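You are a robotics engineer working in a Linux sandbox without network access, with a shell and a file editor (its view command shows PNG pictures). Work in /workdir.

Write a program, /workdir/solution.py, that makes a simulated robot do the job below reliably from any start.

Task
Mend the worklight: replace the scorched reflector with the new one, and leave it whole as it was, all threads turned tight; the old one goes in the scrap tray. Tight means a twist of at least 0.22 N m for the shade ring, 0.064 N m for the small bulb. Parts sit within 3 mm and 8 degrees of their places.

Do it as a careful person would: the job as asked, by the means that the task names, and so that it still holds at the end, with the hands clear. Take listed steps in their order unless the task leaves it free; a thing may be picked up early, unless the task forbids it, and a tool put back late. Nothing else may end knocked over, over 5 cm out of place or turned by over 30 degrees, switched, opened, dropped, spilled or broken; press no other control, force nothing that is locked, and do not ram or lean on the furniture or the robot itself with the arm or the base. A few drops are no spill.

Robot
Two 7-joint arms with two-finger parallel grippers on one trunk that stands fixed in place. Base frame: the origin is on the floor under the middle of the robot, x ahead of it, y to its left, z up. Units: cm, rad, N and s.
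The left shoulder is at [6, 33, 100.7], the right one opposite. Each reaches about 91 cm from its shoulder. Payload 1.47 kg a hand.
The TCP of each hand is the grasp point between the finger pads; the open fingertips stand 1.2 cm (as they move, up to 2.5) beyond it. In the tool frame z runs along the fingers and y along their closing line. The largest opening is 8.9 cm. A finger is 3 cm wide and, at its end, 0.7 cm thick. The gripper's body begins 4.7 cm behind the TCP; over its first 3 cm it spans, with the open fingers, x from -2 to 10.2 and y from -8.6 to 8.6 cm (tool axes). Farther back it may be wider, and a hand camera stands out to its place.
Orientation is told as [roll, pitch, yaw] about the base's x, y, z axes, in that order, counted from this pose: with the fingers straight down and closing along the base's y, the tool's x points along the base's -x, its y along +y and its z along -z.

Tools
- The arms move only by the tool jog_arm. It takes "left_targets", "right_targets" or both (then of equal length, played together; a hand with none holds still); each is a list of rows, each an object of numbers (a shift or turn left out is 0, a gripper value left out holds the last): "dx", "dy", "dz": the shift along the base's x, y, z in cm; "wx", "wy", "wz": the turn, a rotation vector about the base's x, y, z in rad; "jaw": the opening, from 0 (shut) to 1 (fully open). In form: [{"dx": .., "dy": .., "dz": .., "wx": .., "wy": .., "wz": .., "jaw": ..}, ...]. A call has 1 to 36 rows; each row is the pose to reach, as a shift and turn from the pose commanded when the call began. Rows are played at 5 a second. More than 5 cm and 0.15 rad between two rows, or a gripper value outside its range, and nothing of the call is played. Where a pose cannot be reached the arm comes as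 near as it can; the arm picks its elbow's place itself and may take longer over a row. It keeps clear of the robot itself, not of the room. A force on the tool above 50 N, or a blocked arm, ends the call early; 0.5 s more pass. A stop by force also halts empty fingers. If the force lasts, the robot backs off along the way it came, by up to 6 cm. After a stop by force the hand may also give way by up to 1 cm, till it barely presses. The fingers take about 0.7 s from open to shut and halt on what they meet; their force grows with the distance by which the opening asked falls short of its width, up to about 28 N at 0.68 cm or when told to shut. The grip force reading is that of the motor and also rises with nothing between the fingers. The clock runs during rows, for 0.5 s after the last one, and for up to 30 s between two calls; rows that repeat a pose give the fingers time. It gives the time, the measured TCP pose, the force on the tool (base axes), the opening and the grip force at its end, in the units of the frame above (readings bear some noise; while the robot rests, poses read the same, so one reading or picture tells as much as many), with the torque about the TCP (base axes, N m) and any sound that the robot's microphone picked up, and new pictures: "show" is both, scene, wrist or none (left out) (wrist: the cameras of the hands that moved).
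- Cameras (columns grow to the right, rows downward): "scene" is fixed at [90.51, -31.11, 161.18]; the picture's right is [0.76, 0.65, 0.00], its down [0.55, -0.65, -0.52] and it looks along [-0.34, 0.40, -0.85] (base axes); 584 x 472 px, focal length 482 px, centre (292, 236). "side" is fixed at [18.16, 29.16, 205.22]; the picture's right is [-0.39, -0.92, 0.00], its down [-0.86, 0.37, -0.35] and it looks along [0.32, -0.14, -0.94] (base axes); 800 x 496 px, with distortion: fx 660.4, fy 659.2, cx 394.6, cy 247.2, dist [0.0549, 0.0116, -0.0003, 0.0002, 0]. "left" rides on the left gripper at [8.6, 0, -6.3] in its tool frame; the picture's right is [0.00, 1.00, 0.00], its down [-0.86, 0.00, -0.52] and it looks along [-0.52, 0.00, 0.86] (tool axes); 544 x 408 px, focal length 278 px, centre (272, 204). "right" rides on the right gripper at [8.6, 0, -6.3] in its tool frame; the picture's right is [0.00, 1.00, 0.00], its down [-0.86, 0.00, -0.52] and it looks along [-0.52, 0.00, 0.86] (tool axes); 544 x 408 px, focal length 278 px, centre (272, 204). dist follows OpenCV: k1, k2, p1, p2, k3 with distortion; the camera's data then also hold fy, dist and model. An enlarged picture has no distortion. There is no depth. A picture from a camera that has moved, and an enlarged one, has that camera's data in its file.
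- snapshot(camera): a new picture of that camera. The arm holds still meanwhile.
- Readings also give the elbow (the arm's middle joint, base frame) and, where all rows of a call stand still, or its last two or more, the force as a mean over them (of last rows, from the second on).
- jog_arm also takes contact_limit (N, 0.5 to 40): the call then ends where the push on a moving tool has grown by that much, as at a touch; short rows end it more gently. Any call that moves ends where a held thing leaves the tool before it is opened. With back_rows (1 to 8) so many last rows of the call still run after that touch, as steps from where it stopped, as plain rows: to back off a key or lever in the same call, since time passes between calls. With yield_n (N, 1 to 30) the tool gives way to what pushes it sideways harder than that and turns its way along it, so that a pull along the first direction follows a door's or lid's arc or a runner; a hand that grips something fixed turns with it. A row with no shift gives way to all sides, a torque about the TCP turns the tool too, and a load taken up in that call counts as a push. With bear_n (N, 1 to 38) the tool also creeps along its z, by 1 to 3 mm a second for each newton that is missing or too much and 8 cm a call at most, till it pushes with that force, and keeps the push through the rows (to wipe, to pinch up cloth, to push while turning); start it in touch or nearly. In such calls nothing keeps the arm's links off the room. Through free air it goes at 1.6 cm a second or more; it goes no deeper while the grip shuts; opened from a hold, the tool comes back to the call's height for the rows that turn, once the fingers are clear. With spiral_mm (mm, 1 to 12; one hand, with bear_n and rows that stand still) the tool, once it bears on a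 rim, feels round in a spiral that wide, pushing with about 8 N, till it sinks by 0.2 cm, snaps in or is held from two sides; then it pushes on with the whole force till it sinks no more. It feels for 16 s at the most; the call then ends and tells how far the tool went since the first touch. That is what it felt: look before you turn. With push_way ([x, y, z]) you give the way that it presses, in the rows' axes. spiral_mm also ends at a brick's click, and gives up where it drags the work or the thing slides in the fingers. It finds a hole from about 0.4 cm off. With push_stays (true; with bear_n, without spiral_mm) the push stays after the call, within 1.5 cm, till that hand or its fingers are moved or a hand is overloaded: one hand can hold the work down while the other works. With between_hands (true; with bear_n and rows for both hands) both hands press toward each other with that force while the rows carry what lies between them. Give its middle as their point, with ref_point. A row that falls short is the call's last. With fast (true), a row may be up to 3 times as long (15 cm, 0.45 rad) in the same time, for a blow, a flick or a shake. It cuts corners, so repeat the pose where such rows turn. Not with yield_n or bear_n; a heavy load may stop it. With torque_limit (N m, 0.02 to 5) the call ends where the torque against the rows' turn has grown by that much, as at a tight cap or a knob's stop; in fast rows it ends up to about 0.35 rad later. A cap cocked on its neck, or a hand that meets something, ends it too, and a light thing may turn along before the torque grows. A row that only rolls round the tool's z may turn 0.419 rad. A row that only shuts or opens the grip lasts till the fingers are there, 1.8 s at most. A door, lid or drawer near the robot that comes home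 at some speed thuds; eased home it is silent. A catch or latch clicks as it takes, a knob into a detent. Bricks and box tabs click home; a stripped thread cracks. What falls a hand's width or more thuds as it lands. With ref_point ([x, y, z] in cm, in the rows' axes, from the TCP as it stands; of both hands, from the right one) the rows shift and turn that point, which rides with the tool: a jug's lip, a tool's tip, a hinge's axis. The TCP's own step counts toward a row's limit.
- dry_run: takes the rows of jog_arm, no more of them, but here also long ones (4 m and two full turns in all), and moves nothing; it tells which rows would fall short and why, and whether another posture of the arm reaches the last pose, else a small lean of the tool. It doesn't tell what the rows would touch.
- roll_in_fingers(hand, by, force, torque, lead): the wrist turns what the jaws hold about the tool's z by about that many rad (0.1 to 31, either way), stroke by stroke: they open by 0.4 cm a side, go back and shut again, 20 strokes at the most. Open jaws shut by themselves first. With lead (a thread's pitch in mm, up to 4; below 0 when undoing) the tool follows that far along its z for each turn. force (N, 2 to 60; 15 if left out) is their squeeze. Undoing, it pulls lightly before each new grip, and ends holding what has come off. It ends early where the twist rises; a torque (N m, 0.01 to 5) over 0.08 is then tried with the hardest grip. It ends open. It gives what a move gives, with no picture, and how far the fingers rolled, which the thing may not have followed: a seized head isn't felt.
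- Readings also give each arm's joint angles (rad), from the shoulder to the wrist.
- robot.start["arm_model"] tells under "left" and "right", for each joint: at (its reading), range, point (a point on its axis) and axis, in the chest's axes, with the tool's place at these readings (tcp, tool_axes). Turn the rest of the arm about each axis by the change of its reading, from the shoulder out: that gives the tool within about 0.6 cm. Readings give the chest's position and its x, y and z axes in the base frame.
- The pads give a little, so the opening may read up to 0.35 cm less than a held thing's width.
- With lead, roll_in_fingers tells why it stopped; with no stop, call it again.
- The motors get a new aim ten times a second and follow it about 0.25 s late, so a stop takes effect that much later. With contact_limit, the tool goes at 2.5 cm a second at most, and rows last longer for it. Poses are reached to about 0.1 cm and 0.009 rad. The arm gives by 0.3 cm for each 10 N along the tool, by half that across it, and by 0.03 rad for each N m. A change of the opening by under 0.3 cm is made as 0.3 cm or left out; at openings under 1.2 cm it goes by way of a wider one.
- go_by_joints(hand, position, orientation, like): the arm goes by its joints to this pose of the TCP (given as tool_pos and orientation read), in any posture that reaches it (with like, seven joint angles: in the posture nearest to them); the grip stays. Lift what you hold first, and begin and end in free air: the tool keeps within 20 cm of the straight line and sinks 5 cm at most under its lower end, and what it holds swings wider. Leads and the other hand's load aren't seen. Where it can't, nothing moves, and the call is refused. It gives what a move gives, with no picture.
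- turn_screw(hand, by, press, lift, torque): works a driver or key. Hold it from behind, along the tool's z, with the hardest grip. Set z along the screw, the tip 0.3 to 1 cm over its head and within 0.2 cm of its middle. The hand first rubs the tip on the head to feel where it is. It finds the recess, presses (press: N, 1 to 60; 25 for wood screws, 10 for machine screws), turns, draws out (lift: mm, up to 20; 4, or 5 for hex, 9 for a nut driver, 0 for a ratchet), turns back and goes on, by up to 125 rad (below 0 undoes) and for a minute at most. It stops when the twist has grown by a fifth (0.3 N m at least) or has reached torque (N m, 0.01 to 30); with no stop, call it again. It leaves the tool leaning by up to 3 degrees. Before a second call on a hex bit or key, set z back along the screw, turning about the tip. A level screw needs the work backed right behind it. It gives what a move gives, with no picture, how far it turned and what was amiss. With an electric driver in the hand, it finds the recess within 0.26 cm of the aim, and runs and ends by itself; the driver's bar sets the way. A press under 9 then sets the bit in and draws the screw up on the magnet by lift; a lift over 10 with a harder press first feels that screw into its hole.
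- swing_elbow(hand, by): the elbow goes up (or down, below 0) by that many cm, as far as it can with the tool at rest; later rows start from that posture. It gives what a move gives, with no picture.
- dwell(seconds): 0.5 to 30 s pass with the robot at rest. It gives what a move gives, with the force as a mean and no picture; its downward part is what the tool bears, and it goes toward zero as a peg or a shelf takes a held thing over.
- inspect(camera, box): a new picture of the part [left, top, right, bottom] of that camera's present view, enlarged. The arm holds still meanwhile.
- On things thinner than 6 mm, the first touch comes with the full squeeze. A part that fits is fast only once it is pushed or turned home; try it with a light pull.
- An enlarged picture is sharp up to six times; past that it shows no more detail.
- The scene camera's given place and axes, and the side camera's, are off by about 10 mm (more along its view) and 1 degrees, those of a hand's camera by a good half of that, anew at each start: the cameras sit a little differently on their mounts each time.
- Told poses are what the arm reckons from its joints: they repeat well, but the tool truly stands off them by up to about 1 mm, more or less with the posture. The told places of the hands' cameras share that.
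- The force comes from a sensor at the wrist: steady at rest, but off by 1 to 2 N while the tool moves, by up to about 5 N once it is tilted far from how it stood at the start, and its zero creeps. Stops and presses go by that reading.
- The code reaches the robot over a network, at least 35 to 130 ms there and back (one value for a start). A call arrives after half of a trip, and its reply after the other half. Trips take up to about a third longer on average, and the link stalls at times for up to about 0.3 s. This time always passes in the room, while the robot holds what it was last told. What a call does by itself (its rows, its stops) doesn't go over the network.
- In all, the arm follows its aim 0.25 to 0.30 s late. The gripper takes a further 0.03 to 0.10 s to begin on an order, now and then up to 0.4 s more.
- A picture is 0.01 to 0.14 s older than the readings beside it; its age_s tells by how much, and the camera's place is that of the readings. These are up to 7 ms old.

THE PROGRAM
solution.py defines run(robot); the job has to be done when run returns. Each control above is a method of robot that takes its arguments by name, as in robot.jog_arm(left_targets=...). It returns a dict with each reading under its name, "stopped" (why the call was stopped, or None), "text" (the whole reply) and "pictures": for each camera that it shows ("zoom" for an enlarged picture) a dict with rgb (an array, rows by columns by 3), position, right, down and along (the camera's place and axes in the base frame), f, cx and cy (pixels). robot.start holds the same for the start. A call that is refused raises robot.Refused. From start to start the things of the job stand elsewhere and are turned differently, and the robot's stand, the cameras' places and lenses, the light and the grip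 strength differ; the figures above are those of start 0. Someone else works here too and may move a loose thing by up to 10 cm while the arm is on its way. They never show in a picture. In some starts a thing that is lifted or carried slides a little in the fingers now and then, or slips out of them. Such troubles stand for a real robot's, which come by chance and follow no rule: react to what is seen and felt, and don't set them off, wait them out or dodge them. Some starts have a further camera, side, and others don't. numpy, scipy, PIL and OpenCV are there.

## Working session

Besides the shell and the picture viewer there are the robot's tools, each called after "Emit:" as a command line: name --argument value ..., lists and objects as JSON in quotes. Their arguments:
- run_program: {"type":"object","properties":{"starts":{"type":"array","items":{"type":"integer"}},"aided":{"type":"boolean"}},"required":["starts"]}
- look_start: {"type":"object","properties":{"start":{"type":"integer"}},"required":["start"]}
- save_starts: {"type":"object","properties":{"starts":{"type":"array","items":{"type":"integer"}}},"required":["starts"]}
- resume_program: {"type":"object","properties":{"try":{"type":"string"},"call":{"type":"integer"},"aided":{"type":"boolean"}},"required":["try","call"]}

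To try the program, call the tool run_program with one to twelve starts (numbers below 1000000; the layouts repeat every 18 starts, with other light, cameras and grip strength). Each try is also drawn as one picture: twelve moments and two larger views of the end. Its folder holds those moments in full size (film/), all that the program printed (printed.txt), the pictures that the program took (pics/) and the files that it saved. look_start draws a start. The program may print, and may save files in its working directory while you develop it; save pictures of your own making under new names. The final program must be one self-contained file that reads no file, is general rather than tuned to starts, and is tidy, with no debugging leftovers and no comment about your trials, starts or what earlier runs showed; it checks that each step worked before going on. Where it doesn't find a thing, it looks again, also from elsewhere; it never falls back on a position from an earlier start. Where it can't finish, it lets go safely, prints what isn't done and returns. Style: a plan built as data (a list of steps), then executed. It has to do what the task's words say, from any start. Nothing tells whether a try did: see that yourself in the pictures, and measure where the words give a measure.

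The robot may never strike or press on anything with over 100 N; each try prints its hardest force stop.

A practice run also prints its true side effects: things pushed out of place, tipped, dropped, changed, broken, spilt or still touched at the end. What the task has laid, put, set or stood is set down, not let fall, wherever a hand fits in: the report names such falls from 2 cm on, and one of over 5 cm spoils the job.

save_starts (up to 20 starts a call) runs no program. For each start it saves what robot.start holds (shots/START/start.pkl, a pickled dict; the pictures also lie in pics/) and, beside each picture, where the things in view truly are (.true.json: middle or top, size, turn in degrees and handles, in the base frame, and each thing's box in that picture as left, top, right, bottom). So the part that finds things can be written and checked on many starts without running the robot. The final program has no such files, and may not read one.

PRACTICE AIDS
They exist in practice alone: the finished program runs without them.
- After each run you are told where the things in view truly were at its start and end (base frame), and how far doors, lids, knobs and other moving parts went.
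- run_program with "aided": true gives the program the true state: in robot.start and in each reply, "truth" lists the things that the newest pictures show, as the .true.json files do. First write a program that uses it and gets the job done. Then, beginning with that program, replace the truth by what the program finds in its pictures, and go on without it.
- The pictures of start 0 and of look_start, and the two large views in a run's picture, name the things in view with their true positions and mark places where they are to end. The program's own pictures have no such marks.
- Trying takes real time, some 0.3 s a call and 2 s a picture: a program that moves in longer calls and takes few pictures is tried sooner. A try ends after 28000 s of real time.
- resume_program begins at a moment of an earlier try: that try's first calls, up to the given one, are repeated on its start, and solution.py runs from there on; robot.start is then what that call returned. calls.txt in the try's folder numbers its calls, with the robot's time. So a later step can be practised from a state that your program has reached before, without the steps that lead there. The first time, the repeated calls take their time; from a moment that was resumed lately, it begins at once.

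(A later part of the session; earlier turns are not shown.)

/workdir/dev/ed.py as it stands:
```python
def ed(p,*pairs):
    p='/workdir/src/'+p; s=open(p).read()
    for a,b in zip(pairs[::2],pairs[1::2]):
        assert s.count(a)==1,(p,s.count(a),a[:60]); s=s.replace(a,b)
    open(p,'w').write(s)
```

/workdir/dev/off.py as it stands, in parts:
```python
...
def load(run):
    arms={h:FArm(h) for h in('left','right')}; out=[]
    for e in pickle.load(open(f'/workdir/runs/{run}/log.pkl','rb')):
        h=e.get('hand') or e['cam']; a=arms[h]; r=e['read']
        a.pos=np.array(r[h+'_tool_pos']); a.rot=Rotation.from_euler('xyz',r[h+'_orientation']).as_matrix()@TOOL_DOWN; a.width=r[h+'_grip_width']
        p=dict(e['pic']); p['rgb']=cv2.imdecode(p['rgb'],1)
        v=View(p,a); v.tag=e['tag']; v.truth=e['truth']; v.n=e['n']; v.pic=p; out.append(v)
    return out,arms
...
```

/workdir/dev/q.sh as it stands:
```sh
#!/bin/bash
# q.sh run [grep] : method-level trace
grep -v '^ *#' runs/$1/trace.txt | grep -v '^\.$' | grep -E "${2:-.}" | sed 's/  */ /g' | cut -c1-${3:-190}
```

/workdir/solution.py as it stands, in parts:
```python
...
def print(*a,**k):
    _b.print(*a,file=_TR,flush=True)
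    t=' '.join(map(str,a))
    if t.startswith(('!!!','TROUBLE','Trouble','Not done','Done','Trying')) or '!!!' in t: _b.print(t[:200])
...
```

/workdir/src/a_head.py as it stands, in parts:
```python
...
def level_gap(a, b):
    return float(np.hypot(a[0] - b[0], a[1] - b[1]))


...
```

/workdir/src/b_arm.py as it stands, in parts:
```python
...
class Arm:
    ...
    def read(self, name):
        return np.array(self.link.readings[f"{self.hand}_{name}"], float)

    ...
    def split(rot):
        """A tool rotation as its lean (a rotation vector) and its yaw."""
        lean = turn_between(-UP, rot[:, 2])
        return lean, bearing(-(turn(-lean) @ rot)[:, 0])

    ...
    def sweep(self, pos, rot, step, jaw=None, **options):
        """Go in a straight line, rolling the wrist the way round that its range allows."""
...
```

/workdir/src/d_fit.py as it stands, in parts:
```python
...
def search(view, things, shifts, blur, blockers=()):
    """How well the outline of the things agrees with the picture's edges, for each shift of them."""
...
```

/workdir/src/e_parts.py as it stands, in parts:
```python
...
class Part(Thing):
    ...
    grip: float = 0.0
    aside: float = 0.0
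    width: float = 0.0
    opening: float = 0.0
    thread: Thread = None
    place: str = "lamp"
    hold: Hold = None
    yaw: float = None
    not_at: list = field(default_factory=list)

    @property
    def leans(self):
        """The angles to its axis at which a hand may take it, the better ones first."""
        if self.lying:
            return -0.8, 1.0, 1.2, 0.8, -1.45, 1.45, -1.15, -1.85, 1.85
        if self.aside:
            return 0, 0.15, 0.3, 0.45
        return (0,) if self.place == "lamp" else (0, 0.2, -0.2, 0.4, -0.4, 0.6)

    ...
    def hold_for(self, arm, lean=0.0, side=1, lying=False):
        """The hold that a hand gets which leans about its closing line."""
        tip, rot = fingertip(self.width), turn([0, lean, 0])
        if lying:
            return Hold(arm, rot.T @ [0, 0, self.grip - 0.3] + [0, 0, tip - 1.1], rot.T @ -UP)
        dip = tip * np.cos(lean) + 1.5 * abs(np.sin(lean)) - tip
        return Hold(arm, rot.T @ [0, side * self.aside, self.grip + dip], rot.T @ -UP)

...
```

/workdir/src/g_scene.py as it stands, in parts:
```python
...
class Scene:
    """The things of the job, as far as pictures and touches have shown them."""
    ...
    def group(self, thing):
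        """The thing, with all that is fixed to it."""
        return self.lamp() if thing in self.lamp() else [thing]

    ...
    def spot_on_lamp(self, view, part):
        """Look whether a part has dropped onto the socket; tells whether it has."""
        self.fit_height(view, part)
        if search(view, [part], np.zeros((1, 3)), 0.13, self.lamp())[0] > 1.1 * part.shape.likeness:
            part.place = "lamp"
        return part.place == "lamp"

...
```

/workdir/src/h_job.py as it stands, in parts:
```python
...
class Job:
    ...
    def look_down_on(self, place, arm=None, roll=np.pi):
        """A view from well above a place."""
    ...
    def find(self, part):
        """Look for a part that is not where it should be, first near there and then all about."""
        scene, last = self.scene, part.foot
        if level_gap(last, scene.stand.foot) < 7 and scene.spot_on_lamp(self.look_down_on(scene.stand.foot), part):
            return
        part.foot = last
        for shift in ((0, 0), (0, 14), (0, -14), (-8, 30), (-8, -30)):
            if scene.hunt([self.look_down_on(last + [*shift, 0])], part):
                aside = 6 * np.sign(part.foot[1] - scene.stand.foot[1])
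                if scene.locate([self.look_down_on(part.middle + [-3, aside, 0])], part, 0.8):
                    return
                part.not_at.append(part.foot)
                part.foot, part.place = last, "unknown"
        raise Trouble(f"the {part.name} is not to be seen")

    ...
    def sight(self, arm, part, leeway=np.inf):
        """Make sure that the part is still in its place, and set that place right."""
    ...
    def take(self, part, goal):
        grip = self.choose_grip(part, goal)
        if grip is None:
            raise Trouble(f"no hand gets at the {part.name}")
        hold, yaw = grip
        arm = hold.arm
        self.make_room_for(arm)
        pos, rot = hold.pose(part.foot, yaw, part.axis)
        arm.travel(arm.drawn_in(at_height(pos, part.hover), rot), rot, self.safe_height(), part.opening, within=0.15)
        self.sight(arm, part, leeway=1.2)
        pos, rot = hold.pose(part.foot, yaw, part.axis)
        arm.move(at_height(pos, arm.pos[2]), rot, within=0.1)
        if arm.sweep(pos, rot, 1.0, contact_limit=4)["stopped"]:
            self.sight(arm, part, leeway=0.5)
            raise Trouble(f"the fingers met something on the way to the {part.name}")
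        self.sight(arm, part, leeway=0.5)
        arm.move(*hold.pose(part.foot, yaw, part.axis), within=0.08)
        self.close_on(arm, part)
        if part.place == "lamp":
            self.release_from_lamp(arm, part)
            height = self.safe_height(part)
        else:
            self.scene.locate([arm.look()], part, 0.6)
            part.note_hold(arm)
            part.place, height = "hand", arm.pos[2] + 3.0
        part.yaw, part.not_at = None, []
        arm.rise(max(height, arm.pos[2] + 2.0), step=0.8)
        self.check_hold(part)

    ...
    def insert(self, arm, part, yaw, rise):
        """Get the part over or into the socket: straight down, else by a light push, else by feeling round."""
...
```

```bash
cd /workdir && grep -n -B8 -m2 "fingers met something" runs/040_start76/trace.txt | cut -c1-330; echo; grep -n -B14 -m3 "did not go onto the lamp" runs/040_start121/trace.txt | cut -c1-260; echo; grep -n -B8 "fell short" runs/040_start123/trace.txt | cut -c1-300
```

```text
305-CHOOSE_GRIP small bul@[54.47  1.94 73.29] table err[-0.08 -0.28  0.11] tilt 80/80  right [-4.29  0.    3.85] [ 0.84  0.   -0.54] 
306-   #288 jog_ r t732 [56.86, 12.97, 87.12] [0.003, 0.004, -2.209] F [0.2, -0.2, -0.1] T -0.01 w 7.05 j7 -0.143  
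307-   #289 jog_ r t734 [59.57, 0.76, 87.05] [0.0, -0.399, 2.939] F [0.3, -0.1, 0.0] T 0.0 w 6.25 j7 0.681  
308-   #290 jog_ r t738 [59.84, 0.79, 80.56] [0.002, -0.401, 2.941] F [0.4, 0.0, -0.3] T 0.0 w 6.2 j7 0.648 {'contact_limit': 5} 
309-SIGHT small bul@[54.61  2.11 73.29] table err[ 0.01 -0.31  0.12] tilt 80/80   
310-   #292 jog_ r t738 [59.89, 0.72, 80.57] [0.002, -0.4, 2.885] F [0.3, 0.0, 0.0] T -0.01 w 6.25 j7 0.686  
311-   #293 jog_ r t740 [59.88, 0.76, 79.43] [0.002, -0.4, 2.885] F [0.3, 0.0, -0.3] T 0.0 w 6.2 j7 0.681 {'contact_limit': 4} ['stopped in row 3 (right hand): the force on the tool changed by as much as was asked; the commanded pose now l']
312-SIGHT small bul@[54.73  2.51 73.29] table err[ 0.05 -0.18  0.12] tilt 80/80   
313:Trouble: the fingers met something on the way to the small bulb.
--
317-CHOOSE_GRIP small bul@[54.73  2.51 73.29] table err[ 0.05 -0.18  0.12] tilt 80/80  right [-4.29  0.    3.85] [ 0.84  0.   -0.54] 
318-CHOOSE_GRIP small bul@[54.73  2.51 73.29] table err[ 0.05 -0.18  0.12] tilt 80/80  right [-4.29  0.    3.85] [ 0.84  0.   -0.54] 
319-   #298 jog_ r t746 [59.82, 0.7, 87.08] [-0.006, -0.398, 2.808] F [0.6, 0.0, -0.1] T 0.0 w 6.2 j7 0.773  
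320-   #299 jog_ r t750 [59.91, 0.7, 80.58] [0.002, -0.402, 2.807] F [0.4, 0.0, 0.1] T 0.01 w 6.2 j7 0.742 {'contact_limit': 5} 
321-SIGHT small bul@[54.76  2.61 73.29] table err[ 0.05 -0.17  0.12] tilt 80/80   
322-   #301 jog_ r t751 [59.86, 0.62, 80.57] [0.002, -0.402, 2.779] F [0.4, 0.0, 0.0] T 0.0 w 6.25 j7 0.759  
323-   #302 jog_ r t753 [59.85, 0.7, 78.22] [0.002, -0.399, 2.78] F [0.1, -0.1, -0.1] T 0.0 w 6.25 j7 0.75 {'contact_limit': 4} ['stopped in row 4 (right hand): the force on the tool changed by as much as was asked; the commanded pose now l']
324-SIGHT small bul@[54.68  2.53 73.29] table err[ 0.   -0.17  0.12] tilt 80/80   
325:Trouble: the fingers met something on the way to the small bulb.

354-CHECK_HOLD wire guar@[70.76  5.77 75.07] hand err[-0.15 -0.1   0.1 ] tilt 1/0  hold [-1.96  0.01  4.56] [39.55 -0.87] 
355-   #336 jog_ r t871 [70.73, 5.79, 94.22] [0.0, 0.405, -2.601] F [-0.5, -0.7, -0.3] T 0.01 w 5.4 j7 0.101  
356-   #337 jog_ r t873 [62.64, -14.14, 94.27] [-0.014, 0.407, -2.82] F [-0.2, -0.6, -0.2] T 0.02 w 5.4 j7 0.03  
357-AIM_AT_SOCKET worklight@[ 67.04 -12.63  72.01]  err[-0.06 -0.03  0.01] tilt 0/0   
358-   #340 jog_ r t875 [67.06, -12.65, 94.2] [-0.005, 0.405, -2.827] F [-0.3, -0.4, 0.3] T 0.0 w 5.4 j7 0.079  
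359-CHECK_HOLD wire guar@[ 67.2  -12.56  89.57] hand err[ 0.13 -0.04  0.39] tilt 2/0 ???  hold [-1.68 -0.02  4.32] [42.82  0.19] 
360-   #343 jog_ r t878 [66.78, -12.61, 94.18] [-0.003, 0.442, -2.819] F [-0.4, -0.3, -0.2] T 0.0 w 5.4 j7 0.072  
361-   #344 jog_ r t879 [66.74, -12.78, 94.13] [-0.003, 0.442, -2.819] F [-0.3, -0.5, -0.1] T 0.01 w 5.4 j7 0.068  
362-   #345 jog_ r t883 [66.77, -12.69, 87.6] [0.005, 0.445, -2.815] F [-0.6, -0.6, -0.1] T 0.01 w 5.4 j7 0.115 {'contact_limit': 3} 
363-   #346 jog_ r t883 [66.67, -12.77, 87.57] [0.005, 0.445, -2.815] F [-0.5, -0.6, -0.1] T 0.01 w 5.4 j7 0.113  
364-   #347 jog_ r t886 [66.77, -12.73, 87.02] [0.005, 0.445, -2.814] F [0.6, 0.0, -0.1] T 0.02 w 5.4 j7 0.117 {'contact_limit': 2} ['stopped in row 8 (right hand): the force on the tool changed by as much as was asked; the commanded pose now l']
365-LOWER wire guar@[ 67.09 -12.62  82.4 ] hand err[ 0.08 -0.02  0.42] tilt 0/2 ??? 0.49  
366-   #348 jog_ r t888 [66.79, -12.71, 86.94] [0.005, 0.442, -2.819] F [0.07, 0.02, 3.99] T 0.01 w 5.4 j7 0.122 {'bear_n': 5, 'push_way': [0, 0, -1]} 
367-   #349 jog_ r t905 [66.99, -12.59, 86.89] [0.005, 0.431, -2.852] F [-0.36, -0.67, 4.7] T 0.0 w 5.4 j7 0.169 {'bear_n': 5, 'push_way': [0, 0, -1], 'spiral_mm': 4} ['the right tool went since the first touch: [0.18, 0.13, -0.06]']
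368:Trouble: the wire guard did not go onto the lamp.
369-TRUTH worklight [67.1, -12.6, 77.3] t0 y-67.0 | scorched  [63.2, -36.3, 73.9] t0 y-91.0 | new refle [67.1, -12.5, 81.9] t0 y30.0 | shade rin [67.1, -12.6, 81.5] t0 y-84.0 | small bul [67.1, -12.6, 84.3] t0 y-58.0 | wire guar [67.2, -12.5, 85.5] t1 y-10.0
370-   #351 jog_ r t907 [67.01, -12.47, 93.45] [0.005, 0.431, -2.85] F [-0.3, -0.7, -0.1] T 0.02 w 5.4 j7 0.134  
371-   #352 jog_ r t908 [62.43, -14.22, 93.84] [0.003, 0.443, -2.824] F [-0.7, -0.7, -0.6] T 0.01 w 5.4 j7 0.066  
372-AIM_AT_SOCKET worklight@[ 67.01 -12.63  72.01]  err[-0.09 -0.03  0.01] tilt 0/0   
373-   #355 jog_ r t909 [66.71, -12.78, 93.9] [0.003, 0.444, -2.817] F [-0.8, -0.8, -0.1] T 0.01 w 5.4 j7 0.07  
374-CHECK_HOLD wire guar@[ 66.9  -12.71  89.3 ] hand err[0.07 0.   0.42] tilt 1/1 ???  hold [-1.8  -0.02  4.24] [44.69  0.47] 
375-   #358 jog_ r t911 [66.68, -12.67, 93.92] [0.007, 0.463, -2.815] F [-1.0, -0.8, -0.4] T 0.01 w 5.4 j7 0.079  
376-   #359 jog_ r t915 [66.8, -12.71, 87.61] [0.007, 0.462, -2.813] F [-0.7, -0.4, 0.1] T 0.01 w 5.4 j7 0.11 {'contact_limit': 3} 
377-   #360 jog_ r t916 [66.68, -12.72, 87.59] [-0.003, 0.459, -2.827] F [-0.4, -0.1, -0.5] T -0.01 w 5.4 j7 0.113  
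378-   #361 jog_ r t917 [66.72, -12.72, 87.55] [0.007, 0.462, -2.815] F [-0.9, -0.4, -0.3] T 0.0 w 5.4 j7 0.112  
379-   #362 jog_ r t919 [66.76, -12.69, 86.94] [0.005, 0.462, -2.815] F [0.2, 0.0, 0.4] T 0.01 w 5.4 j7 0.115 {'contact_limit': 2} ['stopped in row 8 (right hand): the force on the tool changed by as much as was asked; the commanded pose now l']
380-LOWER wire guar@[ 67.03 -12.61  82.34] hand err[ 0.03 -0.    0.47] tilt 0/2 ??? 0.43  
381-   #363 jog_ r t921 [66.79, -12.69, 86.92] [0.004, 0.464, -2.815] F [-0.55, -0.2, 3.85] T 0.0 w 5.4 j7 0.113 {'bear_n': 5, 'push_way': [0, 0, -1]} 
382-   #364 jog_ r t938 [66.86, -12.65, 86.89] [0.005, 0.466, -2.843] F [-0.85, -0.86, 4.77] T 0.0 w 5.4 j7 0.157 {'bear_n': 5, 'push_way': [0, 0, -1], 'spiral_mm': 4} ['the right tool went since the first touch: [0.04, 0.06, -0.03]']
383:Trouble: the wire guard did not go onto the lamp.
384-TRUTH worklight [67.2, -12.6, 77.3] t0 y-67.0 | scorched  [63.2, -36.3, 73.9] t0 y-91.0 | new refle [67.1, -12.5, 81.9] t0 y30.0 | shade rin [67.2, -12.6, 81.5] t0 y-84.0 | small bul [67.2, -12.6, 84.3] t0 y-58.0 | wire guar [67.1, -12.5, 85.5] t0 y-10.0
385-   #366 jog_ r t940 [66.7, -12.64, 93.75] [0.005, 0.459, -2.842] F [-0.8, -0.5, 0.2] T 0.0 w 5.4 j7 0.117  
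386-   #367 jog_ r t941 [62.45, -14.13, 93.77] [0.007, 0.462, -2.817] F [-0.9, -0.9, -0.1] T 0.01 w 5.4 j7 0.058  
387-AIM_AT_SOCKET worklight@[ 67.   -12.66  72.01]  err[-0.2  -0.06  0.01] tilt 0/0   
388-   #370 jog_ r t942 [66.79, -12.67, 93.86] [0.007, 0.462, -2.817] F [-0.9, -0.7, 0.0] T 0.01 w 5.4 j7 0.073  
389-CHECK_HOLD wire guar@[ 66.97 -12.65  89.26] hand err[ 0.06 -0.02  0.38] tilt 1/1  hold [-1.89  0.01  4.2 ] [46.77  0.57] 
390-   #373 jog_ r t945 [66.66, -12.8, 93.98] [0.007, 0.487, -2.815] F [-0.5, 0.0, -0.1] T -0.03 w 5.4 j7 0.077  
391-   #374 jog_ r t946 [66.74, -12.72, 93.81] [0.007, 0.485, -2.815] F [-0.7, -0.4, -0.3] T 0.0 w 5.4 j7 0.079  
392-   #375 jog_ r t950 [66.7, -12.77, 87.59] [0.009, 0.485, -2.815] F [-0.5, -0.5, 0.2] T 0.02 w 5.4 j7 0.112 {'contact_limit': 3} 
393-   #376 jog_ r t950 [66.74, -12.72, 87.54] [0.005, 0.492, -2.825] F [-0.8, -0.1, 0.3] T -0.02 w 5.4 j7 0.126  
394-   #377 jog_ r t953 [66.74, -12.71, 86.93] [0.004, 0.494, -2.826] F [-0.1, -0.4, 0.9] T 0.02 w 5.4 j7 0.129 {'contact_limit': 2} ['stopped in row 10 (right hand): the force on the tool changed by as much as was asked; the commanded pose now ']
395-LOWER wire guar@[ 67.06 -12.63  82.34] hand err[ 0.04 -0.05  0.46] tilt 0/2 ??? 0.43  
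396-   #378 jog_ r t955 [66.82, -12.7, 86.92] [0.004, 0.494, -2.826] F [-0.93, -0.69, 3.98] T 0.01 w 5.4 j7 0.127 {'bear_n': 5, 'push_way': [0, 0, -1]} 
397-   #379 jog_ r t972 [67.01, -12.56, 86.9] [0.011, 0.471, -2.873] F [-0.74, -1.1, 4.79] T -0.01 w 5.4 j7 0.206 {'bear_n': 5, 'push_way': [0, 0, -1], 'spiral_mm': 4} ['the right tool went since the first touch: [0.2, 0.12, -0.01]']
398:Trouble: the wire guard did not go onto the lamp.

94-!!! FAULT topple small bulb
95-   #96 jog_ r t258 [72.05, -58.01, 83.77] [-0.019, 0.003, 2.782] F [0.39, -0.07, -0.14] T -0.02 w 0.0 j7 -0.049  
96-   #97 jog_ r t259 [72.07, -57.98, 87.09] [-0.019, 0.003, 2.782] F [0.3, 0.3, 0.5] T -0.01 w 0.0 j7 -0.044  
97-   #98 jog_ r t260 [72.71, -57.17, 87.16] [-0.019, 0.003, 2.782] F [0.3, -0.1, 0.1] T -0.02 w 0.0 j7 -0.026  
98-   #99 jog_ r t261 [73.56, -57.47, 85.43] [-0.019, 0.002, 2.782] F [0.6, 0.5, 0.1] T -0.02 w 0.0 j7 -0.014 {'contact_limit': 5} ['right hand out of reach, approached as far as the arm can: row 3 (row 3: the arm is stretched; short by 1.0 cm']
99-   #100 jog_ r t262 [73.58, -57.48, 85.13] [-0.019, 0.0, 2.782] F [0.5, 0.3, 0.3] T -0.02 w 0.0 j7 -0.016  ['right hand out of reach, approached as far as the arm can: row 1 (row 1: the arm is stretched; short by 0.7 cm']
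100-   #101 jog_ r t263 [73.7, -57.52, 84.75] [-0.019, 0.006, 2.782] F [0.4, 0.1, 0.6] T -0.02 w 0.0 j7 -0.012  ['right hand out of reach, approached as far as the arm can: row 1 (row 1: the arm is stretched; short by 0.5 cm']
101-   #102 jog_ r t264 [73.74, -57.58, 84.48] [-0.019, 0.006, 2.782] F [0.9, 0.3, 0.4] T -0.02 w 0.0 j7 -0.014  ['right hand out of reach, approached as far as the arm can: row 1 (row 1: the arm is stretched; short by 0.6 cm']
102:Trouble: the right arm fell short.
```

```bash
cd /workdir && python3 - <<'E'
import sys; sys.path.insert(0,'dev')
from ed import ed
ed('h_job.py',
'''        if level_gap(last, scene.stand.foot) < 7 and scene.spot_on_lamp(self.look_down_on(scene.stand.foot), part):
            return
        part.foot = last
''','''        if level_gap(last, scene.stand.foot) < 7:
            if scene.spot_on_lamp(self.look_down_on(scene.stand.foot + [-12, 0, 0]), part):
                return
            part.foot = last
''',
'''        if arm.sweep(pos, rot, 1.0, contact_limit=4)["stopped"]:
            self.sight(arm, part, leeway=0.5)
''','''        if arm.sweep(pos, rot, 1.0, contact_limit=4)["stopped"]:
            part.blocked_leans.append(hold.lean)
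            self.sight(arm, part, leeway=0.5)
''',
'part.yaw, part.not_at = None, []','part.yaw, part.not_at, part.blocked_leans = None, [], []')
ed('e_parts.py',
'''    not_at: list = field(default_factory=list)
''','''    not_at: list = field(default_factory=list)
    blocked_leans: list = field(default_factory=list)
''',
'''            return -0.8, 1.0, 1.2, 0.8, -1.45, 1.45, -1.15, -1.85, 1.85
''','''            leans = -0.8, 1.0, 1.2, 0.8, -1.45, 1.45, -1.15, -1.85, 1.85
            return [lean for lean in leans if not np.isclose(lean, self.blocked_leans).any()]
''')
E
cat dev/build.sh dev/buildf.sh; head -c 600 runs/040_start76/printed.txt; grep -n "_FAULTS=" solution.py | head -2
python3 - <<'E'
import numpy as np
exec(''.join(open(f'/workdir/src/{f}').read() for f in ['a_head.py','b_arm.py','c_view.py','d_fit.py','e_parts.py','f_bench.py','g_scene.py']))
s=Scene(); b=s.bulb; b.axis=np.array([1.,0,0.17])
print(b.leans,[round(b.hold_for(None,l,1,True).lean,3) for l in b.leans])
b.blocked_leans.append(b.hold_for(None,1.0,1,True).lean); print(b.leans)
E
```

```text
#!/bin/bash
cd /workdir
{ cat src/*.py dev/log.py
echo "_JOBM='survey map_bench find find_lamp find_tray choose_grip sight check_hold lower aim_at_socket insert tighten unscrew screw_down snap_home let_go make_ready'.split(); _SCENEM='fit_mount fit_height hunt spot_on_lamp'.split()"
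cat dev/spy2.py; } > solution.py
python -c "import solution" && rm -f trace.txt
#!/bin/bash
cd /workdir; dev/build.sh; cat dev/faults.py >> solution.py; echo "_FAULTS=$1" >> solution.py; python -c "import solution" && rm -f trace.txt
!!! FAULT topple small bulb
Trouble: the new reflector is no longer where it was.
Trouble: the small bulb is no longer where it was.
Trouble: the fingers met something on the way to the small bulb.
Trouble: the fingers met something on the way to the small bulb.
Trouble: the fingers met something on the way to the small bulb.
Trouble: the fingers met something on the way to the small bulb.
Trouble: the fingers met something on the way to the small bulb.
Trouble: the fingers met something on the way to the small bulb.
Not done: screw the bulb tight; snap on the guard; take the hands clear.
1723:_FAULTS={4:('topple','small',0.8),13:('topple','wire',0.3),15:('topple','small',3.0),5:('lean',0.4),2:('lean',-0.4),7:('low','small'),8:('high','small'),10:('insert','shade small wire'),11:('carry','shade'),12:('lean',0.6)}
[-0.8, 1.0, 1.2, 0.8, -1.45, 1.45, -1.15, -1.85, 1.85] [-0.8, 1.0, 1.2, 0.8, -1.45, 1.45, -1.15, -1.85, 1.85]
[-0.8, 1.2, 0.8, -1.45, 1.45, -1.15, -1.85, 1.85]
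```

```bash
cd /workdir && dev/buildf.sh "{4:('topple','small',0.8),10:('insert','shade small wire')}"
```

```text
(no output)
```

Emit:
run_program --starts '[76,118]' --aided true

```text
start 76: the program ran to its end; ended at 1194 s after 439 calls; force stops 0; side effects: none; picture: runs/041_start76/film.png
truly, at the start (base frame, cm): worklight middle [49.5, -5.9, 77.3], turned -139.0 degrees; new reflector middle [50.6, 18.2, 73.5], turned -138.0 degrees; shade ring middle [49.5, -5.9, 81.5], turned -139.0 degrees; small bulb middle [49.5, -5.9, 84.3], turned -139.0 degrees; wire guard middle [49.5, -5.9, 85.4], turned -139.0 degrees; scorched reflector middle [49.5, -5.9, 81.9], turned -139.0 degrees; scrap tray top [53.9, -35.1, 72.4], turned -93.0 degrees; orange tester screwdriver middle [68.0, 20.1, 72.6], turned -12.0 degrees; white plug middle [72.2, 17.9, 74.0], turned 161.0 degrees; white plug middle [72.8, 14.1, 73.3], turned -151.0 degrees; white plug middle [74.7, 10.0, 73.7], turned 85.0 degrees; steel colander middle [77.5, 15.6, 76.3], turned -117.0 degrees; white plug middle [76.5, 20.7, 73.4], turned 137.0 degrees; three-way socket block middle [68.7, 32.3, 73.0], turned -171.0 degrees; white plug middle [78.7, 17.2, 74.3], turned -72.0 degrees; white plug middle [78.5, 9.2, 73.7], turned -82.0 degrees
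truly, at the end (base frame, cm): worklight middle [49.5, -5.8, 77.3], turned -141.0 degrees; new reflector middle [49.5, -5.7, 81.9], turned -160.0 degrees; shade ring middle [49.5, -5.8, 81.5], turned 33.0 degrees; small bulb middle [60.9, -0.7, 73.8], turned -164.0 degrees; wire guard middle [52.0, 11.2, 75.6], turned -173.0 degrees; scorched reflector middle [54.0, -34.8, 73.9], turned -152.0 degrees; scrap tray top [53.9, -35.1, 72.4], turned -93.0 degrees; pliers handle middle [59.7, 59.4, 81.0], turned to 0.0 degrees (shut 0.0, open 36.0); steel pliers middle [60.2, 58.2, 80.9], turned -90.0 degrees; insulating tape roll middle [66.4, 62.1, 81.4], turned -70.0 degrees; glass cup middle [71.6, 58.9, 83.9], turned -90.0 degrees; black screwdriver middle [61.6, 67.0, 81.4], turned 95.0 degrees; left box flap middle [79.7, 49.9, 79.0], turned to 204.0 degrees (shut 0.0, open 204.0); plug cover middle [68.3, 42.0, 73.1], turned 48.0 degrees; white plug middle [73.7, 42.0, 76.1], turned 172.0 degrees; lead plug middle [68.3, 42.0, 72.4], turned 48.0 degrees
truly, parts that move: outlet switch turns from -12 (shut) to 12 (open) degrees: -12 at the start, -12 to -12 on the way, -12 at the end; lamp switch turns from -12 (shut) to 12 (open) degrees: -12 at the start, -12 to -12 on the way, -12 at the end; pliers handle turns from 0 (shut) to 36 (open) degrees: 0 at the start, 0 to 0 on the way, 0 at the end; left box flap turns from 0 (shut) to 204 (open) degrees: 204 at the start, 204 to 204 on the way, 204 at the end; right box flap turns from 0 (shut) to 212 (open) degrees: 212 at the start, 212 to 212 on the way, 212 at the end
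!!! FAULT topple small bulb
Trouble: the small bulb is no longer where it was.
Trouble: no hand gets at the small bulb.
Trouble: the small bulb is no longer where it was.
Trouble: no hand gets at the small bulb.
Trouble: the small bulb is no longer where it was.
Trouble: no hand gets at the small bulb.
Trouble: no hand gets at the small bulb.
Not done: screw the bulb tight; snap on the guard; take the hands clear.

start 118: the program ran to its end; ended at 926 s after 410 calls; force stops 0; side effects: none; picture: runs/041_start118/film.png
truly, at the start (base frame, cm): worklight middle [64.0, -6.4, 77.3], turned -63.0 degrees; new reflector middle [69.8, 14.7, 73.5], turned -1.0 degrees; shade ring middle [64.0, -6.4, 81.5], turned -63.0 degrees; small bulb middle [64.0, -6.4, 84.3], turned -63.0 degrees; wire guard middle [64.0, -6.4, 85.4], turned -63.0 degrees; scorched reflector middle [64.0, -6.4, 81.9], turned -63.0 degrees; scrap tray top [68.0, -34.1, 72.4], turned -86.0 degrees; scrap tray middle [68.0, -34.1, 73.7], turned -86.0 degrees
truly, at the end (base frame, cm): worklight middle [63.4, -6.6, 77.3], turned -163.0 degrees; new reflector middle [63.4, -6.7, 81.9], turned -147.0 degrees; shade ring middle [63.4, -6.6, 81.5], turned 160.0 degrees; small bulb middle [63.4, -6.6, 84.3], turned 93.0 degrees; wire guard middle [63.4, -6.6, 85.4], turned -60.0 degrees; scorched reflector middle [68.0, -33.7, 73.9], turned -67.0 degrees; scrap tray top [68.0, -34.1, 72.4], turned -86.0 degrees; pliers handle middle [74.7, 54.4, 81.0], turned to 0.0 degrees (shut 0.0, open 36.0); steel pliers middle [75.2, 53.2, 80.9], turned -90.0 degrees; black screwdriver middle [76.6, 62.0, 81.4], turned 95.0 degrees; insulating tape roll middle [81.4,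 57.1, 81.4], turned -70.0 degrees; glass cup middle [86.6, 53.9, 83.9], turned -90.0 degrees; extension cord middle [63.2, 43.2, 67.3]; scrap tray middle [68.0, -34.1, 73.7], turned -86.0 degrees; plug cover middle [83.3, 37.0, 73.1], turned 48.0 degrees; black lamp plug middle [88.5, -50.9, 72.7], turned -150.0 degrees
truly, parts that move: pliers handle turns from 0 (shut) to 36 (open) degrees: 0 at the start, 0 to 0 on the way, 0 at the end; outlet switch turns from -12 (shut) to 12 (open) degrees: -12 at the start, -12 to -12 on the way, -12 at the end; lamp switch turns from -12 (shut) to 12 (open) degrees: -12 at the start, -12 to -12 on the way, -12 at the end; top bench drawer slides from 0 (shut) to 414 (open) mm: 0 at the start, 0 to 0 on the way, 0 at the end; right box flap turns from 0 (shut) to 212 (open) degrees: 212 at the start, 212 to 212 on the way, 212 at the end
!!! FAULT insert shade ring
Trouble: the shade ring is not in the hand as it should be.
!!! FAULT insert small bulb
Trouble: the small bulb is not in the hand as it should be.
!!! FAULT insert wire guard
Trouble: the wire guard is not in the hand as it should be.
Done: the worklight is whole again, and the scorched reflector is in the tray.
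```

```bash
cd /workdir && grep -E "^TRUTH|FAULT|roll |^UNSCREW|^TIGHTEN|^FIT_H|^SCREW" runs/041_start118/trace.txt | cut -c1-280 | sed 's/  */ /g'; python3 - <<'E'
import pickle
L=pickle.load(open('/workdir/runs/041_start118/log.pkl','rb'))
last=None
for e in L:
    t=e['truth'].get('worklight')
    if t:
        y=t.get('turn',t.get('yaw'))
        if last is None: print(t.keys())
        k=[v for k,v in t.items() if 'turn' in k or 'yaw' in k]
        if k!=last: print(e['n'],e['tag'],t['centre'],k)
        last=k
E
```

```text
 #77 roll r t219 [64.03, -6.47, 87.55] [0.0, -0.001, 0.422] F [0.1, -0.1, -0.3] T 0.0 w 4.44 j7 -2.857 {'by': -30, 'force': 15, 'lead': -3.06} ['fingers rolled: -15.708', 'strokes: 6', 'stopped: it has come off its thread and is still held']
UNSCREW small bul@[63.93 -6.58 80.65] lamp err[-0.07 -0.18 -1.38] tilt 0/0 ??? 
 #104 roll r t324 [64.09, -6.43, 83.69] [-0.002, 0.0, 0.433] F [-0.08, -0.04, -0.15] T 0.0 w 7.21 j7 -2.854 {'by': -30, 'force': 20, 'lead': -2.125} ['fingers rolled: -15.708', 'strokes: 6']
FIT_HEIGHT shade rin@[64.08 -6.53 81.31] lamp err[ 0.08 -0.13 0.06] tilt 0/0 0.66 
 #111 roll r t342 [64.01, -6.49, 84.26] [-0.007, -0.004, 0.43] F [-0.1, 0.1, -0.4] T 0.0 w 5.8 j7 -2.85 {'by': -30, 'force': 20, 'lead': -2.125} ['fingers rolled: -3.142', 'strokes: 2', 'stopped: it has come off its thread and is still held']
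UNSCREW shade rin@[64.08 -6.53 81.31] lamp err[ 0.08 -0.13 -0.54] tilt 0/0 ??? 
!!! FAULT insert shade ring
TRUTH worklight [64.0, -6.4, 77.3] t0 y-63.0 | scorched [68.0, -33.7, 73.9] t0 y-67.0 | new refle [64.1, -6.2, 81.9] t0 y-33.0 | shade rin [64.0, -6.4, 82.3] t0 y88.0 | small bul [71.1, -56.8, 75.7] t0 y-107.0 | wire guar [70.0, -17.9, 75.6] t0 y-143.0
FIT_HEIGHT shade rin@[64.16 -6.47 81.05] unknown err[ 0.16 -0.07 -0.3 ] tilt 0/0 0.4 
 #229 roll r t540 [63.82, -6.69, 84.19] [0.0, -0.005, 0.44] F [-0.4, -0.5, -0.7] T 0.0 w 5.8 j7 -2.838 {'by': -30, 'force': 20, 'lead': -2.125} ['fingers rolled: -3.159', 'strokes: 3', 'stopped: it has come off its thread and is still held']
UNSCREW shade rin@[63.73 -6.69 81.05] lamp err[ 0.13 0.01 -1.3 ] tilt 0/0 ??? 
 #250 roll r t628 [63.59, -6.83, 83.17] [0.009, 0.0, 0.587] F [-0.06, -0.09, -0.19] T 0.01 w 7.21 j7 2.803 {'by': 30, 'force': 20, 'lead': 2.5, 'torque': 0.13} ['fingers rolled: 18.675', 'strokes: 7']
FIT_HEIGHT shade rin@[63.64 -6.88 80.74] lamp err[ 0.04 -0.08 0.09] tilt 0/0 0.09 
 #255 roll r t646 [63.64, -6.81, 83.15] [0.0, 0.002, -3.009] F [-0.06, -0.18, -0.26] T 0.01 w 7.04 j7 0.34 {'by': 30, 'force': 20, 'lead': 2.5, 'torque': 0.13} ['fingers rolled: 0.175', 'strokes: 2', 'stopped: the twist at the wrist rose to the torque asked for']
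FIT_HEIGHT shade rin@[63.44 -6.96 80.62] lamp err[-0.16 -0.16 0.07] tilt 0/0 -0.03 
SCREW_DOWN shade rin@[63.43 -6.96 80.65] lamp err[-0.17 -0.16 0.1 ] tilt 0/0 
TIGHTEN shade rin@[63.43 -6.96 80.65] lamp err[-0.17 -0.16 0.1 ] tilt 0/0 
!!! FAULT insert small bulb
TRUTH worklight [63.6, -6.8, 77.3] t0 y83.0 | scorched [68.0, -33.7, 73.9] t0 y-67.0 | new refle [63.6, -6.8, 81.9] t0 y99.0 | shade rin [63.6, -6.7, 81.6] t0 y46.0 | small bul [63.7, -6.7, 85.2] t0 y-81.0 | wire guar [70.0, -17.9, 75.6] t0 y-143.0
FIT_HEIGHT small bul@[63.61 -6.99 81.6 ] unknown err[ 0.01 -0.19 0.08] tilt 0/0 0.95 
 #307 roll r t727 [63.55, -6.8, 87.68] [0.002, -0.012, 0.42] F [-0.1, 0.0, -0.4] T 0.01 w 4.23 j7 -2.847 {'by': -30, 'force': 15, 'lead': -3.06} ['fingers rolled: -3.159', 'strokes: 3', 'stopped: it has come off its thread and is still held']
UNSCREW small bul@[63.54 -6.96 81.6 ] lamp err[ 0.14 -0.16 -0.52] tilt 0/1 ??? 
 #330 roll r t813 [63.41, -6.74, 86.42] [0.012, -0.002, 1.656] F [0.04, 0.08, -0.06] T 0.0 w 6.24 j7 1.843 {'by': 30, 'force': 15, 'lead': 3.6, 'torque': 0.05} ['fingers rolled: 14.643', 'strokes: 7', 'stopped: the twist at the wrist rose to the torque asked for']
FIT_HEIGHT small bul@[63.39 -6.74 80.76] lamp err[-0.01 -0.04 0.13] tilt 0/0 0.11 
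SCREW_DOWN small bul@[63.39 -6.74 80.65] lamp err[-0.01 -0.04 0.02] tilt 0/0 
TIGHTEN small bul@[63.39 -6.74 80.65] lamp err[-0.01 -0.14 0.02] tilt 0/0 
!!! FAULT insert wire guard
TRUTH worklight [63.4, -6.6, 77.3] t0 y-163.0 | scorched [68.0, -33.7, 73.9] t0 y-67.0 | new refle [63.4, -6.7, 81.9] t0 y-147.0 | shade rin [63.4, -6.6, 81.5] t0 y160.0 | small bul [63.4, -6.6, 84.3] t0 y93.0 | wire guar [63.4, -6.7, 85.5] t0 y-60.0
FIT_HEIGHT wire guar@[63.52 -6.93 81.75] unknown err[ 0.12 -0.23 -0.13] tilt 0/0 -0.05 
dict_keys(['name', 'centre', 'size', 'yaw', 'tilt', 'foot_top_z'])
5 survey: [64.0, -6.4, 77.3] [-63.0]
231 check_hold:shade ring [63.6, -6.8, 77.3] [83.0]
309 check_hold:small bulb [63.4, -6.6, 77.3] [-163.0]
```

```bash
cd /workdir && dev/q.sh 041_start76 . 170 | sed -n '/TIGHTEN/,$p' | head -70
```

```text
TIGHTEN shade rin@[49.4 -6.05 80.63] lamp err[-0.1 -0.25 0.08] tilt 0/0 
SIGHT shade rin@[49.51 -5.97 80.63] lamp err[ 0.01 -0.17 0.08] tilt 0/0 
LET_GO shade rin@[49.51 -5.97 80.63] lamp err[ 0.01 -0.17 0.08] tilt 0/0 
CHOOSE_GRIP small bul@[ 55.06 -18.07 72.03] table err[ -5.84 -17.37 1.91] tilt 0/80 ??? right [0. 0. 5.4] [ 0. 0. -1.] 
MAKE_READY small bul@[ 55.06 -18.07 72.03] table err[ -5.84 -17.37 1.91] tilt 0/80 ??? 
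CHOOSE_GRIP small bul@[ 55.06 -18.07 72.03] table err[ -5.84 -17.37 1.91] tilt 0/80 ??? right [0. 0. 5.4] [ 0. 0. -1.] 
Trouble: the small bulb is no longer where it was.
TRUTH worklight [49.5, -5.8, 77.3] t0 y-141.0 | scorched [54.0, -34.8, 73.9] t0 y-152.0 | new refle [49.5, -5.7, 81.9] t0 y-160.0 | shade rin [49.5, -5.8, 81.5] t0 y33.0 
HUNT small bul@[61.85 2.85 73.31] table err[0.12 0.03 0.13] tilt 80/80 1.0 cpu33
FIND small bul@[61.72 2.87 73.31] table err[-0.01 0.04 0.13] tilt 80/80 cpu33
CHOOSE_GRIP small bul@[61.72 2.87 73.31] table err[-0.01 0.04 0.13] tilt 80/80 
CHOOSE_GRIP wire guar@[59.06 6.05 72.03] table err[ 0.06 -0.05 0.06] tilt 0/0 right [0. 0. 4.6] [ 0. 0. -1.] 
CHOOSE_GRIP wire guar@[59.06 6.05 72.03] table err[ 0.06 -0.05 0.06] tilt 0/0 right [0. 0. 4.6] [ 0. 0. -1.] 
SIGHT wire guar@[59.03 6.04 72.03] table err[ 0.03 -0.06 0.06] tilt 0/0 
SIGHT wire guar@[59.04 5.96 72.03] table err[ 0.04 -0.14 0.06] tilt 0/0 
CHECK_HOLD wire guar@[59.04 5.98 75.06] hand err[ 0.04 -0.13 0.09] tilt 0/0 hold [0.11 0.03 4.56] [-0.37 -0.12] 
CHECK_HOLD wire guar@[52.11 11.05 75.01] hand err[ 0.01 -0.06 0.13] tilt 0/0 hold [0.18 0.07 4.51] [-0.52 0.04] 
LOWER wire guar@[52.03 11.03 72.17] hand err[ 0.03 -0.08 0.19] tilt 0/0 0.14 
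SIGHT wire guar@[52.09 11.04 72.03] table err[ 0.09 -0.06 0.06] tilt 0/0 
LET_GO wire guar@[52.09 11.04 72.03] table err[ 0.09 -0.06 0.06] tilt 0/0 
CHOOSE_GRIP small bul@[61.72 2.87 73.31] table err[-0.01 0.04 0.13] tilt 80/80 
Trouble: no hand gets at the small bulb.
TRUTH worklight [49.5, -5.8, 77.3] t0 y-141.0 | scorched [54.0, -34.8, 73.9] t0 y-152.0 | new refle [49.5, -5.7, 81.9] t0 y-160.0 | shade rin [49.5, -5.8, 81.5] t0 y33.0 
HUNT small bul@[61.02 -1.62 72.03] table err[ 0.12 -0.92 1.91] tilt 0/80 ??? 1.0 cpu36
FIND small bul@[60.64 -1.49 72.03] table err[-0.26 -0.79 1.91] tilt 0/80 ??? cpu36
CHOOSE_GRIP small bul@[60.64 -1.49 72.03] table err[-0.26 -0.79 1.91] tilt 0/80 ??? right [-1.12 0. 5.54] [ 0.2 0. -0.98] 
MAKE_READY small bul@[60.64 -1.49 72.03] table err[-0.26 -0.79 1.91] tilt 0/80 ??? 
CHOOSE_GRIP small bul@[60.64 -1.49 72.03] table err[-0.26 -0.79 1.91] tilt 0/80 ??? right [-1.12 0. 5.54] [ 0.2 0. -0.98] 
Trouble: the small bulb is no longer where it was.
TRUTH worklight [49.5, -5.8, 77.3] t0 y-141.0 | scorched [54.0, -34.8, 73.9] t0 y-152.0 | new refle [49.5, -5.7, 81.9] t0 y-160.0 | shade rin [49.5, -5.8, 81.5] t0 y33.0 
HUNT small bul@[61.63 2.78 73.31] table err[-0.06 -0.05 0.13] tilt 80/80 1.0 cpu32
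FIND small bul@[61.64 2.83 73.31] table err[-0.05 -0.01 0.13] tilt 80/80 cpu32
CHOOSE_GRIP small bul@[61.64 2.83 73.31] table err[-0.05 -0.01 0.13] tilt 80/80 
CHOOSE_GRIP wire guar@[52.09 11.04 72.03] table err[ 0.09 -0.06 0.06] tilt 0/0 right [0. 0. 4.6] [ 0. 0. -1.] 
CHOOSE_GRIP wire guar@[52.09 11.04 72.03] table err[ 0.09 -0.06 0.06] tilt 0/0 right [0. 0. 4.6] [ 0. 0. -1.] 
SIGHT wire guar@[52.06 11.05 72.03] table err[ 0.06 -0.05 0.06] tilt 0/0 
SIGHT wire guar@[51.99 10.96 72.03] table err[-0.01 -0.14 0.06] tilt 0/0 
CHECK_HOLD wire guar@[52.08 10.91 75.09] hand err[ 0.08 -0.1 0.12] tilt 0/0 hold [0.04 0.1 4.57] [ 0.78 -0.28] 
CHECK_HOLD wire guar@[52.02 11.04 75.04] hand err[ 0.11 -0.17 0.16] tilt 0/0 hold [0.02 0.11 4.57] [ 0.7 -0.24] 
LOWER wire guar@[51.97 11.06 72.11] hand err[ 0.07 -0.15 0.13] tilt 0/0 0.08 
SIGHT wire guar@[51.99 11.08 72.03] table err[ 0.09 -0.12 0.06] tilt 0/0 
LET_GO wire guar@[51.99 11.08 72.03] table err[ 0.09 -0.12 0.06] tilt 0/0 
CHOOSE_GRIP small bul@[61.64 2.83 73.31] table err[-0.05 -0.01 0.13] tilt 80/80 
Trouble: no hand gets at the small bulb.
TRUTH worklight [49.5, -5.8, 77.3] t0 y-141.0 | scorched [54.0, -34.8, 73.9] t0 y-152.0 | new refle [49.5, -5.7, 81.9] t0 y-160.0 | shade rin [49.5, -5.8, 81.5] t0 y33.0 
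HUNT small bul@[61.04 -1.66 72.03] table err[ 0.14 -0.96 1.91] tilt 0/80 ??? 1.0 cpu28
FIND small bul@[60.66 -1.52 72.03] table err[-0.24 -0.82 1.91] tilt 0/80 ??? cpu28
CHOOSE_GRIP small bul@[60.66 -1.52 72.03] table err[-0.24 -0.82 1.91] tilt 0/80 ??? right [-1.12 0. 5.54] [ 0.2 0. -0.98] 
MAKE_READY small bul@[60.66 -1.52 72.03] table err[-0.24 -0.82 1.91] tilt 0/80 ??? 
CHOOSE_GRIP small bul@[60.66 -1.52 72.03] table err[-0.24 -0.82 1.91] tilt 0/80 ??? right [-1.12 0. 5.54] [ 0.2 0. -0.98] 
Trouble: the small bulb is no longer where it was.
TRUTH worklight [49.5, -5.8, 77.3] t0 y-141.0 | scorched [54.0, -34.8, 73.9] t0 y-152.0 | new refle [49.5, -5.7, 81.9] t0 y-160.0 | shade rin [49.5, -5.8, 81.5] t0 y33.0 
HUNT small bul@[61.52 2.78 73.31] table err[-0.12 -0.07 0.13] tilt 80/80 1.0 cpu30
FIND small bul@[61.55 2.85 73.31] table err[-0.07 0.01 0.13] tilt 80/80 cpu30
CHOOSE_GRIP small bul@[61.55 2.85 73.31] table err[-0.07 0.01 0.13] tilt 80/80 
CHOOSE_GRIP wire guar@[51.99 11.08 72.03] table err[ 0.09 -0.12 0.06] tilt 0/0 right [0. 0. 4.6] [ 0. 0. -1.] 
CHOOSE_GRIP wire guar@[51.99 11.08 72.03] table err[ 0.09 -0.12 0.06] tilt 0/0 right [0. 0. 4.6] [ 0. 0. -1.] 
SIGHT wire guar@[51.99 11.07 72.03] table err[ 0.09 -0.13 0.06] tilt 0/0 
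SIGHT wire guar@[51.89 11.02 72.03] table err[-0.01 -0.18 0.06] tilt 0/0 
CHECK_HOLD wire guar@[51.93 11.01 75.05] hand err[ 0.03 -0.09 0.07] tilt 0/0 hold [0.1 0.08 4.55] [ 0.11 -0.2 ] 
CHECK_HOLD wire guar@[51.94 10.97 75.01] hand err[ 0.03 -0.13 0.14] tilt 0/0 hold [0.08 0.07 4.58] [ 0.11 -0.19] 
LOWER wire guar@[52.09 11. 72.12] hand err[ 0.09 -0.11 0.15] tilt 0/0 0.09 
SIGHT wire guar@[52.09 10.98 72.03] table err[ 0.09 -0.12 0.06] tilt 0/0 
LET_GO wire guar@[52.09 10.98 72.03] table err[ 0.09 -0.12 0.06] tilt 0/0 
CHOOSE_GRIP small bul@[61.55 2.85 73.31] table err[-0.07 0.01 0.13] tilt 80/80 
Trouble: no hand gets at the small bulb.
TRUTH worklight [49.5, -5.8, 77.3] t0 y-141.0 | scorched [54.0, -34.8, 73.9] t0 y-152.0 | new refle [49.5, -5.7, 81.9] t0 y-160.0 | shade rin [49.5, -5.8, 81.5] t0 y33.0 
HUNT small bul@[68.99 28.61 72.03] table err[ 8.09 29.31 1.91] tilt 0/80 ??? 1.0 cpu32
HUNT small bul@[ 69.95 -15.58 72.03] table err[ 9.05 -14.88 1.91] tilt 0/80 ??? 1.0 cpu36
HUNT small bul@[61.7 2.85 73.31] table err[-0.02 0.02 0.13] tilt 80/80 1.0 cpu32
```

```bash
cd /workdir && grep -il "crack" runs/03[3-9]*/trace.txt runs/04*/trace.txt; python3 - <<'E'
import glob,re
for f in sorted(glob.glob('/workdir/runs/038*/trace.txt')):
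    L=open(f).read().split('\n'); out=[]
    for i,l in enumerate(L):
        if l.startswith('TIGHTEN'):
            j=i-1; T=[]
            while 'bear_n' in L[j]:
                T.append((float(re.search(r' T (\S+)',L[j]).group(1)))); j-=1
            out.append(l[8:13]+' '+' '.join(f'{t:.2f}' for t in T[::-1]))
    print(f.split('/')[3][4:],' | '.join(out))
E
```

```text
start110 shade -0.08 0.13 0.43 0.23 | small 0.02 0.06 0.08 0.09 0.10 0.09 0.09 0.06 0.07 0.09 0.43 0.38
start113 shade 0.02 0.24 0.28 0.21 0.24 0.32 0.35 0.24 0.35 0.51 0.13 | small 0.01 0.10 0.11 0.11 0.04 0.12 0.12 0.12 0.13 0.13 0.31 0.24
start115 shade 0.00 0.37 0.25 | small 0.03 0.09 0.09 0.10 0.11 0.12 0.11 0.12 0.02 0.49 0.37
start116 shade 0.00 0.19 0.03 0.21 0.37 0.15 | small -0.02 0.07 0.08 0.09 0.10 0.10 0.10 0.10 0.10 0.18 0.18
start118 shade 0.02 0.27 0.38 0.35 0.36 0.50 0.30 | small 0.02 0.10 0.09 0.09 0.10 0.12 0.11 0.10 0.12 0.13 0.33 0.35
start119 shade 0.01 0.14 0.06 0.32 0.38 0.23 | small 0.03 0.13 0.13 0.13 0.14 0.13 0.14 0.13 0.14 0.61 0.54
start120 shade 0.00 0.32 0.39 0.19 | small 0.03 0.08 0.08 0.09 0.09 0.10 0.11 0.11 0.12 0.12 0.12 0.13 0.26 0.32
start121 shade -0.02 0.33 0.41 0.24 | small -0.02 0.43 0.52
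start122 
start123 shade -0.11 0.06 0.45 0.28 | small -0.03 0.07 -0.01 0.09 0.09 0.09 0.09 0.10 0.10 0.18 0.15
start76 shade -0.11 0.09 0.24 0.32 0.46 0.01 | small -0.04 0.08 0.08 0.09 0.10 0.10 0.11 0.11 0.09 0.11 0.33 0.33
start86 shade -0.09 0.03 0.04 0.40 0.31 | small 0.03 0.09 0.09 0.10 0.10 0.13 0.05 0.12 0.12 0.11 0.39 0.32
```

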